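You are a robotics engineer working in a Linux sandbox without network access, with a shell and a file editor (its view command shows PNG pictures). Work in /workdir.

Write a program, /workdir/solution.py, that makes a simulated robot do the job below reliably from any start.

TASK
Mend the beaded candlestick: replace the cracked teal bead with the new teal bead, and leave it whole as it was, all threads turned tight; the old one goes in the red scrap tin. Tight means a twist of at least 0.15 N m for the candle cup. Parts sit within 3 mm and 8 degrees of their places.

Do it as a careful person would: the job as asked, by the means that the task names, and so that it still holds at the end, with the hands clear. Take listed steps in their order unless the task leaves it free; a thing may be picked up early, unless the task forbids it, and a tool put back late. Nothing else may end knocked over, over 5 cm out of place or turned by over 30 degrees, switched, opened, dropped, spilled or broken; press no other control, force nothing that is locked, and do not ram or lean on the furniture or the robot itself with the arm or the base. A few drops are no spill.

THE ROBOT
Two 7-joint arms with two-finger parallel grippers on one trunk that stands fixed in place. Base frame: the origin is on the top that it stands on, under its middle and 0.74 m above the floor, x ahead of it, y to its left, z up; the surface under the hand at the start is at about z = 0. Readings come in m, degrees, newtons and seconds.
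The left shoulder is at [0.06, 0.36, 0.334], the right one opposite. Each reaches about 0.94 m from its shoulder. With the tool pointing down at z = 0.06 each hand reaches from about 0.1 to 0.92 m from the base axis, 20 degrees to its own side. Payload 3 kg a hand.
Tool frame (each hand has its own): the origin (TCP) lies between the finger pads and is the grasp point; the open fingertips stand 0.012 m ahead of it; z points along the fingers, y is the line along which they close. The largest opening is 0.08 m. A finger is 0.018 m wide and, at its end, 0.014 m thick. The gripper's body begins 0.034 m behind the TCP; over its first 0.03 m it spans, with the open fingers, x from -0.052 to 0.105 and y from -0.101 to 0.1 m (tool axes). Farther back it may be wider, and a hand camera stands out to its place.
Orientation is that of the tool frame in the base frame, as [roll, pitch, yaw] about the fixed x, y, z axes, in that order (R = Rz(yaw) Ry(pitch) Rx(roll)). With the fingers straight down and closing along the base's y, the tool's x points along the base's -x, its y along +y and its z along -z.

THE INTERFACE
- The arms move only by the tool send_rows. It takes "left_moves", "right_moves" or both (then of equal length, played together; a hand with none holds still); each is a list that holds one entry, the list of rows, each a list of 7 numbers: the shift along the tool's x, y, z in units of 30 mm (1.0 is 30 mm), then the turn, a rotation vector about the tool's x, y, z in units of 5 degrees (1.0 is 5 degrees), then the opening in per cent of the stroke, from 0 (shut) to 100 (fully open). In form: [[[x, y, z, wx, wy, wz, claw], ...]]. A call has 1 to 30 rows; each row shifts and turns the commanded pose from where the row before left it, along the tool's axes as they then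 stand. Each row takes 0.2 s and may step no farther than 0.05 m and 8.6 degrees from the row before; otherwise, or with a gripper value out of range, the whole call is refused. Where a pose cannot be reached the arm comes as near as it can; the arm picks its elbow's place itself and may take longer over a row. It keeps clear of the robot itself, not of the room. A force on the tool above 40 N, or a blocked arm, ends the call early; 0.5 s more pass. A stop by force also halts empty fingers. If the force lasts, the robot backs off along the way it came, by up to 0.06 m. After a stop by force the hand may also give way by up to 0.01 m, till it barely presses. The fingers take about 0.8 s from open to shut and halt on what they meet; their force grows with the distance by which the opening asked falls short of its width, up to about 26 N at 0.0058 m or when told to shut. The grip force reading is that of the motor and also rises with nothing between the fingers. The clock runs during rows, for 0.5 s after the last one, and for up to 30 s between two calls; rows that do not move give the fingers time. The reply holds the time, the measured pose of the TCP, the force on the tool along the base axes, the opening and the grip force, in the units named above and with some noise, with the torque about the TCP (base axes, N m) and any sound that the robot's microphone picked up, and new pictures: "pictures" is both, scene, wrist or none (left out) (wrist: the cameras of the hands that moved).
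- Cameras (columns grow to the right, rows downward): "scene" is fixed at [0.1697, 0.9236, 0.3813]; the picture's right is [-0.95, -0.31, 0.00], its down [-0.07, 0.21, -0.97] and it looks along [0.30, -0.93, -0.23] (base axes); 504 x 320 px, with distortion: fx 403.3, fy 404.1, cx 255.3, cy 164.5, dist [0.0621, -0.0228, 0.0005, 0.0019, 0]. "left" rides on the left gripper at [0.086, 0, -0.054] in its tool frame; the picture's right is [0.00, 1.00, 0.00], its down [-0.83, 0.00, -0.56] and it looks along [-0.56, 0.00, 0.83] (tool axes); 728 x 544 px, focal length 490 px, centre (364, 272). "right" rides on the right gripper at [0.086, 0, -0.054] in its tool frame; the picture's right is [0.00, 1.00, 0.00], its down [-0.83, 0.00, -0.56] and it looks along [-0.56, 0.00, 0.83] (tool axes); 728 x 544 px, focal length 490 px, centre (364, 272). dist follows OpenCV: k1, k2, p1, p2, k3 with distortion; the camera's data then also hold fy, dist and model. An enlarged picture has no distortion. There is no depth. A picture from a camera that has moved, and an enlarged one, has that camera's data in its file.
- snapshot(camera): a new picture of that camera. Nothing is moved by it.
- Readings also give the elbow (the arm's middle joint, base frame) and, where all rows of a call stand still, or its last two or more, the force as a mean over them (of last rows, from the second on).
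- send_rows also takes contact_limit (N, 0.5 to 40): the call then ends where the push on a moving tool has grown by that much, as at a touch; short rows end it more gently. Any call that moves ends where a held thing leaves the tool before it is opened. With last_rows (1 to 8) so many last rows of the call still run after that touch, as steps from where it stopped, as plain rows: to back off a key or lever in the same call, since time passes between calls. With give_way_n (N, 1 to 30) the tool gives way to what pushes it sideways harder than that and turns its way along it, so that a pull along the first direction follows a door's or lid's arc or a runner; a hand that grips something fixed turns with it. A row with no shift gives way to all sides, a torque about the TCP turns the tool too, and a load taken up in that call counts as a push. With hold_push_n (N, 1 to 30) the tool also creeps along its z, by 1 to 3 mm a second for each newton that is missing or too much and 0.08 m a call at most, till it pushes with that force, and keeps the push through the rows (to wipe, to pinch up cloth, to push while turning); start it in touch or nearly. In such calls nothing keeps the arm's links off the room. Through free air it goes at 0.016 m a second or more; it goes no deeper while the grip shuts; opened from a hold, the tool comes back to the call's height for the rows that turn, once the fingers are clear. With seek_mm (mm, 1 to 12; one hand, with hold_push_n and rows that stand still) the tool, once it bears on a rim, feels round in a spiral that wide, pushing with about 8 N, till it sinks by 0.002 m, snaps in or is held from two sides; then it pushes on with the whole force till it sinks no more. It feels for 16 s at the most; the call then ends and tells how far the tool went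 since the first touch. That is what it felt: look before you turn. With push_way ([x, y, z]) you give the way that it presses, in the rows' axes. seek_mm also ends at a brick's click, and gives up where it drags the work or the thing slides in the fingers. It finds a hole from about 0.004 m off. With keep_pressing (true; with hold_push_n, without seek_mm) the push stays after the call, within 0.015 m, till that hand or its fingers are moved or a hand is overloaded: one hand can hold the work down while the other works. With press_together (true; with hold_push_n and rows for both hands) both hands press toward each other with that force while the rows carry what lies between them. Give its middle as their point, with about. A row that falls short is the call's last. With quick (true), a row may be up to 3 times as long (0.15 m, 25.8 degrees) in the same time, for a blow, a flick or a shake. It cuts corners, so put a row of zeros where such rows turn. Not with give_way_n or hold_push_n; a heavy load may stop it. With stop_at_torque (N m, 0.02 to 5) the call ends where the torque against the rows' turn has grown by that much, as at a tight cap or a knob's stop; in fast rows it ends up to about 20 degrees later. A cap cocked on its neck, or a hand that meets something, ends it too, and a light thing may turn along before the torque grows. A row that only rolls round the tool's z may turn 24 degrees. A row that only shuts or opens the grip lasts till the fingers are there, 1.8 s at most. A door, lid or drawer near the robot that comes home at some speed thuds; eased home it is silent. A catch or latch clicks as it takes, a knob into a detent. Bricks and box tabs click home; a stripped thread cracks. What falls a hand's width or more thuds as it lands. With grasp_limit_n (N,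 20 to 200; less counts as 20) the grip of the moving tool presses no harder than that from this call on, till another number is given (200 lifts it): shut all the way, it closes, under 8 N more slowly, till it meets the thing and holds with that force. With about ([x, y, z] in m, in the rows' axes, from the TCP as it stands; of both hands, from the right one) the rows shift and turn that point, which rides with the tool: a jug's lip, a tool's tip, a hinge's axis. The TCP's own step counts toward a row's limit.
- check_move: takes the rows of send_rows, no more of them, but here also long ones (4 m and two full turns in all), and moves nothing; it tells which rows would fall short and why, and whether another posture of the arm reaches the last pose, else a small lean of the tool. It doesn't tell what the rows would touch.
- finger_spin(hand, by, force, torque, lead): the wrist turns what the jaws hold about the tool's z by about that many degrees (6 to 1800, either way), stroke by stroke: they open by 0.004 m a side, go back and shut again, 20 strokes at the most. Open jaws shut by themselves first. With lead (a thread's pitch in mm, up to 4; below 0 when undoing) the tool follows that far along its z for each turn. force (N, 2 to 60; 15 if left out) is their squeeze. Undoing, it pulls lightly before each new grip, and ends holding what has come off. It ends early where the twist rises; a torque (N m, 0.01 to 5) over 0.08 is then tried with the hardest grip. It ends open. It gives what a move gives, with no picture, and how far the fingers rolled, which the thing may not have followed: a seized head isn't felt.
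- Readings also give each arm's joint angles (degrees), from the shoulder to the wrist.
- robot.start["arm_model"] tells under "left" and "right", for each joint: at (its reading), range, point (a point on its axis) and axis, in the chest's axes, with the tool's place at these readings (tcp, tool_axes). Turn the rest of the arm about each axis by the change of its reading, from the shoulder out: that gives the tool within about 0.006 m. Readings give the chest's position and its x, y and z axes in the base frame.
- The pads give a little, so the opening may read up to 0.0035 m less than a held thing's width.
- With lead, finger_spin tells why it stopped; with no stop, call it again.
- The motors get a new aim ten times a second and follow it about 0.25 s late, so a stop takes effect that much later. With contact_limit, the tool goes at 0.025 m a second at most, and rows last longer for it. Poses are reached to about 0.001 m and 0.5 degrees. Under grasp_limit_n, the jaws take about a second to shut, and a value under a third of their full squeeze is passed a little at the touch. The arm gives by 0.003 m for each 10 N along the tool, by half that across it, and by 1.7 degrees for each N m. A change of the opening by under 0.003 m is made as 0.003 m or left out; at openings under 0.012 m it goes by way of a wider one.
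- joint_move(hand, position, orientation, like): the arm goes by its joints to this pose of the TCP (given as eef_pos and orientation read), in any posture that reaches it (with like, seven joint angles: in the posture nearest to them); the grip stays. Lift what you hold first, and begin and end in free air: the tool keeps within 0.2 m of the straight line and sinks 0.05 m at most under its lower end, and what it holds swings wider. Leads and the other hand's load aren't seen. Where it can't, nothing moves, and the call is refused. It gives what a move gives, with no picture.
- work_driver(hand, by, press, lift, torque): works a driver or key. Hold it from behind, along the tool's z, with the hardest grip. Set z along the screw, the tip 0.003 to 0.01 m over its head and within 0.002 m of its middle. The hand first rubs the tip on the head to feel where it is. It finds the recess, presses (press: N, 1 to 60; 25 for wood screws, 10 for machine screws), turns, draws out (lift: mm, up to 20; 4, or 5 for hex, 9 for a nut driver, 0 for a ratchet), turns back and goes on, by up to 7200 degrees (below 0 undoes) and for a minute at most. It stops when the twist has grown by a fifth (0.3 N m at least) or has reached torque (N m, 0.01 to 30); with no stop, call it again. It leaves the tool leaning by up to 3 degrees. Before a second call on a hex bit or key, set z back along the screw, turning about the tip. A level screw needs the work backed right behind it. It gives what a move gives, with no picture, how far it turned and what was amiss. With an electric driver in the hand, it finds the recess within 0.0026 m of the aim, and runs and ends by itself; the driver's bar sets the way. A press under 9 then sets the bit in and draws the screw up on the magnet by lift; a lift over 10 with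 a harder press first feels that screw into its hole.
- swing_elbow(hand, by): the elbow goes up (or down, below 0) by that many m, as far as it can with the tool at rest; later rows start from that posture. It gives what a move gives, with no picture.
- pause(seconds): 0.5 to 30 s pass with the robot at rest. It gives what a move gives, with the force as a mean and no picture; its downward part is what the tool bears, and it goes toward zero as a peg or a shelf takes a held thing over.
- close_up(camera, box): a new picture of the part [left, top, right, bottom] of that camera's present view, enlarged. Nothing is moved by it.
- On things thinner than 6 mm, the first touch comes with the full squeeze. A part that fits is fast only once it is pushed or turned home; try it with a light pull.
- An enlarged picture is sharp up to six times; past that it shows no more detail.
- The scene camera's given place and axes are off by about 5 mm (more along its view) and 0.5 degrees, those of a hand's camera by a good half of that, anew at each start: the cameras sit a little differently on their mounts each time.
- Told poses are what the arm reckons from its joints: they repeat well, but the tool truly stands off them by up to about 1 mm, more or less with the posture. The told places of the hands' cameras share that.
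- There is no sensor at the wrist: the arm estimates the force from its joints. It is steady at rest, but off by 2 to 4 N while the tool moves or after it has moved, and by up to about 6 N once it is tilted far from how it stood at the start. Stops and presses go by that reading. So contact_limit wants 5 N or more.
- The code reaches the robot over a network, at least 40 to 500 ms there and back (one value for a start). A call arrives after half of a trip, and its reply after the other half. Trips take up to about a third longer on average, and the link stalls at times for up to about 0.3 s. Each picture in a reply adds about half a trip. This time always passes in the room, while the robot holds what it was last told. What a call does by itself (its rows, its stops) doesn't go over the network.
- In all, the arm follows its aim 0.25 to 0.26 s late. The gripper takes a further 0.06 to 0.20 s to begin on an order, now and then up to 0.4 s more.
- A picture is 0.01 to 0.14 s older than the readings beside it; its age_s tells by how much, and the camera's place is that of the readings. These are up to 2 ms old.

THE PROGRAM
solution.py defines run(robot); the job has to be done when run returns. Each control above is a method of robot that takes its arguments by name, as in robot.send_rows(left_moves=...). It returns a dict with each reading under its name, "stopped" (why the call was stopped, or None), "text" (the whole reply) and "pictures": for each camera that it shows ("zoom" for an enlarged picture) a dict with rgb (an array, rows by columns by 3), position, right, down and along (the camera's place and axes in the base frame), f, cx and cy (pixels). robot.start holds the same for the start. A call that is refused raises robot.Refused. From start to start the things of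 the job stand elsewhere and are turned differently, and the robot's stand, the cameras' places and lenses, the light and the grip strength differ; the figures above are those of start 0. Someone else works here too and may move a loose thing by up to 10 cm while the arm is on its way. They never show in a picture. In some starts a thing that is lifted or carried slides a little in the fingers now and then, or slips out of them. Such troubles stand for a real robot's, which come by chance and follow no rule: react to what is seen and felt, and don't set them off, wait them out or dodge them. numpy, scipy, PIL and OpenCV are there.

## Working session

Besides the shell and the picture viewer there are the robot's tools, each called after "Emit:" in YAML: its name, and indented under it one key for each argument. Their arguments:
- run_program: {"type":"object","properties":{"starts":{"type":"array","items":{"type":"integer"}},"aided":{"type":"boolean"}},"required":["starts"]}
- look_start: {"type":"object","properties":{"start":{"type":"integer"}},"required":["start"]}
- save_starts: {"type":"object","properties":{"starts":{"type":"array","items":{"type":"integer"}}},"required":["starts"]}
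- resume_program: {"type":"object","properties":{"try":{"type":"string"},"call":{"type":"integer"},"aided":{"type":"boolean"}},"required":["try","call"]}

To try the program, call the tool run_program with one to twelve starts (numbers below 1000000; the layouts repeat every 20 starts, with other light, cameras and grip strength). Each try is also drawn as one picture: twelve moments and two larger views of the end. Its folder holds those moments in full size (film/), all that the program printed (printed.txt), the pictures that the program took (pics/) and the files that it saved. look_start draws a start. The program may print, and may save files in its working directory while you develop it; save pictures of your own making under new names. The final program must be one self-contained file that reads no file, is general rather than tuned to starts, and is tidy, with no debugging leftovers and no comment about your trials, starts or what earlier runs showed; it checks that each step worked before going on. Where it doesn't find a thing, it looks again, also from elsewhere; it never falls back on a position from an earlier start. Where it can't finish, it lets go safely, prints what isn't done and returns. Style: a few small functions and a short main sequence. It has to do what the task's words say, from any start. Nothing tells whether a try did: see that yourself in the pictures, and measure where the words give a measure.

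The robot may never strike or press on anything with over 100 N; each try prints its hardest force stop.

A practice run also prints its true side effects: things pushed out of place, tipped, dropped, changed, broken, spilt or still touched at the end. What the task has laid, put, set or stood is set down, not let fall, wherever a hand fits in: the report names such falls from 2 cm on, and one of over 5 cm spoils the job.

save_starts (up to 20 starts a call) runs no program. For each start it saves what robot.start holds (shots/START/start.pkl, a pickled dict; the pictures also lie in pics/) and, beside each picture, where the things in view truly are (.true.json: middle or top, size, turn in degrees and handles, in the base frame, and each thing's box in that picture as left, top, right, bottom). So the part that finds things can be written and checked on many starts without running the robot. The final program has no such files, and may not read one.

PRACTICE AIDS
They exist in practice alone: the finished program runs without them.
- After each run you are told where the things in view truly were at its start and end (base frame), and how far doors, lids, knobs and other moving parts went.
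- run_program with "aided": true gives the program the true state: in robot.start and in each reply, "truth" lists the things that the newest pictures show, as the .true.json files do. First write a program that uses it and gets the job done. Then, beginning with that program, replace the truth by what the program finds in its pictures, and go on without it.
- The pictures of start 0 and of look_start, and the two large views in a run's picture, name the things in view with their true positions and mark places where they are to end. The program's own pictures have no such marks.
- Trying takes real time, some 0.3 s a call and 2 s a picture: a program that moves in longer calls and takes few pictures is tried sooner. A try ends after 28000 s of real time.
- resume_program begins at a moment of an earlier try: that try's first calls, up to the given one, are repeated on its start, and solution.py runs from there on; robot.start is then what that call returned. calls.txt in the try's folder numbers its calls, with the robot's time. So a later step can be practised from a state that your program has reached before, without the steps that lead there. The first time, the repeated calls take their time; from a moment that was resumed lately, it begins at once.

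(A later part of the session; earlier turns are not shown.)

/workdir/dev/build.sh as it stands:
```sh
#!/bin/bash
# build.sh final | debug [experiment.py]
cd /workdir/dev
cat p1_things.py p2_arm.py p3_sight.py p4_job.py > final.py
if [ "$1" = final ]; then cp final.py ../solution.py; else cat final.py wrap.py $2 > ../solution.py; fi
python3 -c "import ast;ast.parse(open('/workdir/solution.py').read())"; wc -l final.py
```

Emit:
resume_program:
  try: "056_start336"
  call: 505
  aided: true

```text
start 336: the program ran to its end; ended at 994 s after 52 calls; force stops 0; side effects: none; picture: runs/063_start336/film.png
truly, at the start (base frame, m): candlestick foot middle [0.285, 0.174, 0.093], turned -105.0 degrees; brass spacer middle [0.285, 0.174, 0.041], turned -105.0 degrees; large white bead middle [0.285, 0.174, 0.064], turned -105.0 degrees; new teal bead middle [0.33, 0.262, 0.03], turned -98.0 degrees; brass spacer middle [0.285, 0.174, 0.123], turned -105.0 degrees; large orange bead middle [0.285, 0.174, 0.142], turned -105.0 degrees; drip pan middle [0.285, 0.174, 0.161], turned -105.0 degrees; candle cup middle [0.285, 0.174, 0.183], turned -105.0 degrees; cracked teal bead middle [0.285, 0.174, 0.1], turned -105.0 degrees; candlestick leaflet middle [0.626, 0.024, 0.133], turned -90.0 degrees; repair board middle [0.325, 0.091, 0.012], turned -98.0 degrees; red scrap tin middle [0.334, -0.123, 0.026], turned -98.0 degrees
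truly, at the end (base frame, m): candlestick foot middle [0.289, 0.17, 0.093], turned -122.0 degrees; brass spacer middle [0.289, 0.17, 0.041], turned -123.0 degrees; large white bead middle [0.289, 0.17, 0.064], turned -123.0 degrees; new teal bead middle [0.288, 0.17, 0.1], turned 20.0 degrees; brass spacer middle [0.288, 0.17, 0.123], turned -123.0 degrees; large orange bead middle [0.289, 0.17, 0.142], turned -127.0 degrees; drip pan middle [0.289, 0.17, 0.161], turned -128.0 degrees; candle cup middle [0.289, 0.17, 0.183], turned 93.0 degrees; cracked teal bead middle [0.335, -0.125, 0.037], turned -146.0 degrees; repair board middle [0.326, 0.091, 0.012], turned -98.0 degrees; red scrap tin middle [0.334, -0.123, 0.026], turned -98.0 degrees; candlestick leaflet middle [0.626, 0.024, 0.133], turned -90.0 degrees
base 0.02 +- 0.10; 0:0.51 2:0.29 4:0.26 5:0.38 6:0.39 6:0.23 7:0.35 7:0.15 6:0.26 7:0.21 7:0.20 7:0.12 7:0.18 7:0.33 9:0.38 11:0.45 13:0.43 14:0.44
highest three 0.47; goes on at 0.35 (9 samples)
```

Emit:
resume_program:
  try: "056_start337"
  call: 473
  aided: true

```text
start 337: the program ran to its end; ended at 1062 s after 52 calls; force stops 0; side effects: none; picture: runs/064_start337/film.png
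truly, at the start (base frame, m): candlestick foot middle [0.323, 0.128, 0.093], turned -100.0 degrees; brass spacer middle [0.323, 0.128, 0.041], turned -100.0 degrees; large white bead middle [0.323, 0.128, 0.064], turned -100.0 degrees; new teal bead middle [0.231, 0.221, 0.03], turned -88.0 degrees; brass spacer middle [0.323, 0.128, 0.123], turned -100.0 degrees; large orange bead middle [0.323, 0.128, 0.142], turned -100.0 degrees; drip pan middle [0.323, 0.128, 0.161], turned -100.0 degrees; candle cup middle [0.323, 0.128, 0.183], turned -100.0 degrees; cracked teal bead middle [0.323, 0.128, 0.1], turned -100.0 degrees; scrap tin top [0.281, -0.031, 0.016], turned 145.0 degrees; candlestick leaflet middle [0.526, 0.074, 0.133], turned -88.0 degrees; red scrap tin middle [0.281, -0.031, 0.026], turned 145.0 degrees; repair board middle [0.258, 0.052, 0.012], turned -88.0 degrees
truly, at the end (base frame, m): candlestick foot middle [0.32, 0.129, 0.093], turned -120.0 degrees; brass spacer middle [0.32, 0.129, 0.041], turned -120.0 degrees; large white bead middle [0.32, 0.129, 0.064], turned -120.0 degrees; new teal bead middle [0.32, 0.129, 0.1], turned -61.0 degrees; brass spacer middle [0.32, 0.13, 0.123], turned -121.0 degrees; large orange bead middle [0.32, 0.13, 0.142], turned -120.0 degrees; drip pan middle [0.32, 0.13, 0.161], turned -110.0 degrees; candle cup middle [0.32, 0.129, 0.183], turned 111.0 degrees; cracked teal bead middle [0.28, -0.03, 0.037], turned -138.0 degrees; scrap tin top [0.281, -0.03, 0.016], turned 145.0 degrees; repair board middle [0.258, 0.053, 0.012], turned -88.0 degrees; candlestick leaflet middle [0.526, 0.074, 0.133], turned -88.0 degrees; red scrap tin middle [0.281, -0.03, 0.026], turned 145.0 degrees
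base 0.07 +- 0.06; 0:0.05 1:0.03 1:0.11 1:0.11 1:0.03 1:0.09 1:0.23 2:0.32 5:0.29 6:0.28 7:0.33 7:0.36 8:0.32 7:0.28 7:0.25 8:0.16 8:0.15 8:0.19
highest three 0.33; goes on at 0.26 (6 samples)
```

Emit:
resume_program:
  try: "056_start338"
  call: 488
  aided: true

```text
start 338: the program ran to its end; ended at 1029 s after 52 calls; force stops 0; side effects: none; picture: runs/065_start338/film.png
truly, at the start (base frame, m): candlestick foot middle [0.286, 0.081, 0.093], turned -78.0 degrees; brass spacer middle [0.286, 0.081, 0.041], turned -78.0 degrees; large white bead middle [0.286, 0.081, 0.064], turned -78.0 degrees; new teal bead middle [0.284, 0.319, 0.03], turned -95.0 degrees; brass spacer middle [0.286, 0.081, 0.123], turned -78.0 degrees; large orange bead middle [0.286, 0.081, 0.142], turned -78.0 degrees; drip pan middle [0.286, 0.081, 0.161], turned -78.0 degrees; candle cup middle [0.286, 0.081, 0.183], turned -78.0 degrees; cracked teal bead middle [0.286, 0.081, 0.1], turned -78.0 degrees; scrap tin top [0.314, -0.065, 0.016], turned -95.0 degrees; candlestick leaflet middle [0.564, 0.125, 0.133], turned -89.0 degrees; red scrap tin middle [0.314, -0.065, 0.026], turned -95.0 degrees
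truly, at the end (base frame, m): candlestick foot middle [0.29, 0.08, 0.093], turned -101.0 degrees; brass spacer middle [0.291, 0.079, 0.041], turned -102.0 degrees; large white bead middle [0.291, 0.079, 0.064], turned -102.0 degrees; new teal bead middle [0.29, 0.079, 0.1], turned -10.0 degrees; brass spacer middle [0.291, 0.079, 0.123], turned -101.0 degrees; large orange bead middle [0.291, 0.079, 0.142], turned -102.0 degrees; drip pan middle [0.291, 0.079, 0.161], turned -102.0 degrees; candle cup middle [0.29, 0.08, 0.183], turned 105.0 degrees; cracked teal bead middle [0.315, -0.064, 0.037], turned -151.0 degrees; scrap tin top [0.315, -0.064, 0.016], turned -94.0 degrees; repair board middle [0.291, 0.148, 0.012], turned -94.0 degrees; red scrap tin middle [0.315, -0.064, 0.026], turned -94.0 degrees; candlestick leaflet middle [0.564, 0.125, 0.133], turned -89.0 degrees
base -0.13 +- 0.07; 0:0.35 0:0.26 0:0.32 1:0.22 1:0.19 1:0.13 1:0.23 2:0.34 4:0.42 4:0.39 6:0.45 7:0.42 8:0.35 10:0.41 11:0.49 11:0.42 11:0.37 12:0.34
highest three 0.45; goes on at 0.38 (8 samples)
```

Emit:
resume_program:
  try: "056_start339"
  call: 556
  aided: true

```text
start 339: the program ran to its end; ended at 1083 s after 52 calls; force stops 0; side effects: none; picture: runs/066_start339/film.png
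truly, at the start (base frame, m): candlestick foot middle [0.278, 0.194, 0.093], turned -124.0 degrees; brass spacer middle [0.278, 0.194, 0.041], turned -124.0 degrees; large white bead middle [0.278, 0.194, 0.064], turned -124.0 degrees; new teal bead middle [0.271, 0.304, 0.03], turned -93.0 degrees; brass spacer middle [0.278, 0.194, 0.123], turned -124.0 degrees; large orange bead middle [0.278, 0.194, 0.142], turned -124.0 degrees; drip pan middle [0.278, 0.194, 0.161], turned -124.0 degrees; candle cup middle [0.278, 0.194, 0.183], turned -124.0 degrees; cracked teal bead middle [0.278, 0.194, 0.1], turned -124.0 degrees; candlestick leaflet middle [0.565, 0.119, 0.133], turned -92.0 degrees; red scrap tin middle [0.312, -0.079, 0.026], turned -93.0 degrees; repair board middle [0.282, 0.133, 0.012], turned -93.0 degrees
truly, at the end (base frame, m): candlestick foot middle [0.276, 0.198, 0.093], turned -138.0 degrees; brass spacer middle [0.276, 0.199, 0.041], turned -139.0 degrees; large white bead middle [0.276, 0.199, 0.064], turned -139.0 degrees; new teal bead middle [0.276, 0.198, 0.1], turned 53.0 degrees; brass spacer middle [0.276, 0.198, 0.123], turned -140.0 degrees; large orange bead middle [0.276, 0.198, 0.142], turned -139.0 degrees; drip pan middle [0.276, 0.198, 0.161], turned -112.0 degrees; candle cup middle [0.276, 0.198, 0.183], turned 88.0 degrees; cracked teal bead middle [0.311, -0.078, 0.037], turned -144.0 degrees; repair board middle [0.282, 0.133, 0.012], turned -93.0 degrees; candlestick leaflet middle [0.565, 0.119, 0.133], turned -92.0 degrees; red scrap tin middle [0.311, -0.078, 0.026], turned -93.0 degrees
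base 0.21 +- 0.10; 0:0.21 0:0.18 0:0.22 0:0.22 0:0.16 1:0.17 1:0.13 1:0.03 1:-0.03 1:0.26 2:0.20 2:0.28 2:0.01 3:0.15 3:0.14 3:0.10 3:0.06 3:0.18
highest three 0.25; goes on at 0.16 (2 samples)
```

Emit:
resume_program:
  try: "055_start322"
  call: 466
  aided: true

```text
start 322: the program ran to its end; ended at 923 s after 52 calls; force stops 0; side effects: none; picture: runs/067_start322/film.png
truly, at the start (base frame, m): candlestick foot middle [0.272, 0.123, 0.093], turned -88.0 degrees; brass spacer middle [0.272, 0.123, 0.041], turned -88.0 degrees; large white bead middle [0.272, 0.123, 0.064], turned -88.0 degrees; new teal bead middle [0.329, 0.249, 0.03], turned -97.0 degrees; brass spacer middle [0.272, 0.123, 0.123], turned -88.0 degrees; large orange bead middle [0.272, 0.123, 0.142], turned -88.0 degrees; drip pan middle [0.272, 0.123, 0.161], turned -88.0 degrees; candle cup middle [0.272, 0.123, 0.183], turned -88.0 degrees; cracked teal bead middle [0.272, 0.123, 0.1], turned -88.0 degrees; candlestick leaflet middle [0.619, 0.052, 0.133], turned -88.0 degrees; red scrap tin middle [0.344, -0.136, 0.026], turned -97.0 degrees; repair board middle [0.329, 0.078, 0.012], turned -97.0 degrees
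truly, at the end (base frame, m): candlestick foot middle [0.275, 0.127, 0.093], turned -90.0 degrees; brass spacer middle [0.275, 0.127, 0.041], turned -90.0 degrees; large white bead middle [0.275, 0.127, 0.064], turned -90.0 degrees; new teal bead middle [0.275, 0.127, 0.1], turned 5.0 degrees; brass spacer middle [0.275, 0.127, 0.123], turned -90.0 degrees; large orange bead middle [0.275, 0.127, 0.142], turned -106.0 degrees; drip pan middle [0.275, 0.127, 0.161], turned -88.0 degrees; candle cup middle [0.275, 0.127, 0.183], turned 88.0 degrees; cracked teal bead middle [0.344, -0.133, 0.037], turned -154.0 degrees; repair board middle [0.33, 0.078, 0.012], turned -97.0 degrees; red scrap tin middle [0.344, -0.135, 0.026], turned -97.0 degrees; candlestick leaflet middle [0.619, 0.052, 0.133], turned -88.0 degrees
base -0.07 +- 0.12; 0:0.36 0:0.26 0:0.36 0:0.19 0:0.19 -1:0.44 1:0.46 3:0.58 5:0.65 5:0.32 5:0.19 5:0.47 5:0.49 5:0.40 6:0.37 6:0.22 6:0.15 6:0.28
highest three 0.57; goes on at 0.52 (3 samples)
```

```bash
cd /workdir/dev; ./build.sh final; cmp ../solution.py final_tested_055_056.py && echo "final restored"
```

```text
1115 final.py
final restored
```

```bash
cd /workdir; cmp solution.py runs/056_start339/solution.py && echo same; python3 - <<'EOF'
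import cv2, glob, numpy as np
tiles=[]
for d in sorted(glob.glob('runs/055_*')+glob.glob('runs/056_*')):
    im=cv2.imread(d+'/film.png')[600:1000, 692:1228]
    im=cv2.resize(im,(375,280),interpolation=cv2.INTER_AREA)
    cv2.putText(im,d[-3:],(4,272),0,0.7,(0,0,255),2)
    tiles.append(im)
cv2.imwrite('dev/ends.png',np.vstack([np.hstack(tiles[i:i+4]) for i in range(0,20,4)]))
EOF
cat runs/055_*/printed.txt runs/056_*/printed.txt | sort | uniq -c; grep -l "slipped\|no longer" runs/055_*/printed.txt runs/056_*/printed.txt | wc -l
```

```text
same
      2 Looking again: something has been moved.
      1 Looking again: the brass spacer is no longer in the fingers.
      1 Looking again: the candlestick is not where it was.
      2 Looking again: the fingers did not get the drip pan.
      1 Looking again: the new bead did not come to its seat.
      1 Looking again: the orange bead is not where it was.
      8 Looking again: the part slipped from the fingers.
     20 The candlestick is mended.
6
```

View /workdir/dev/ends.png

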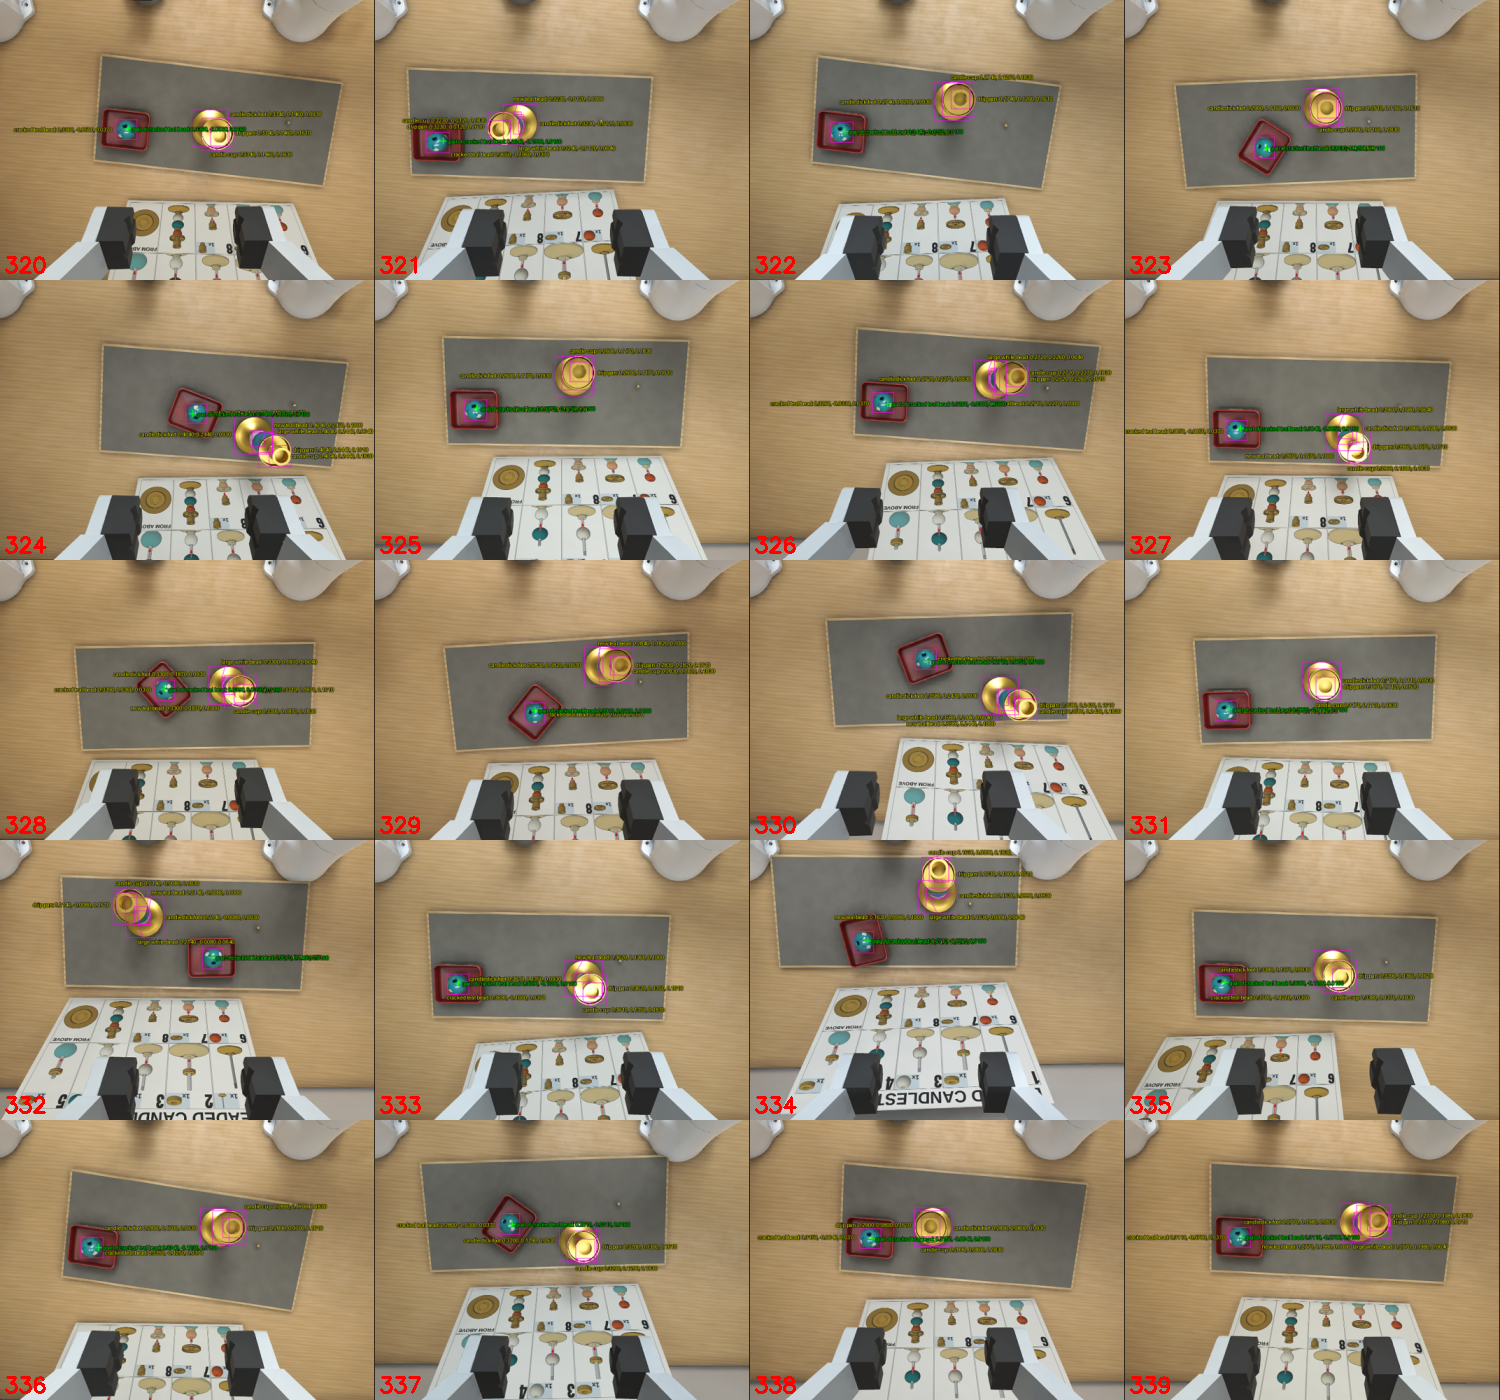

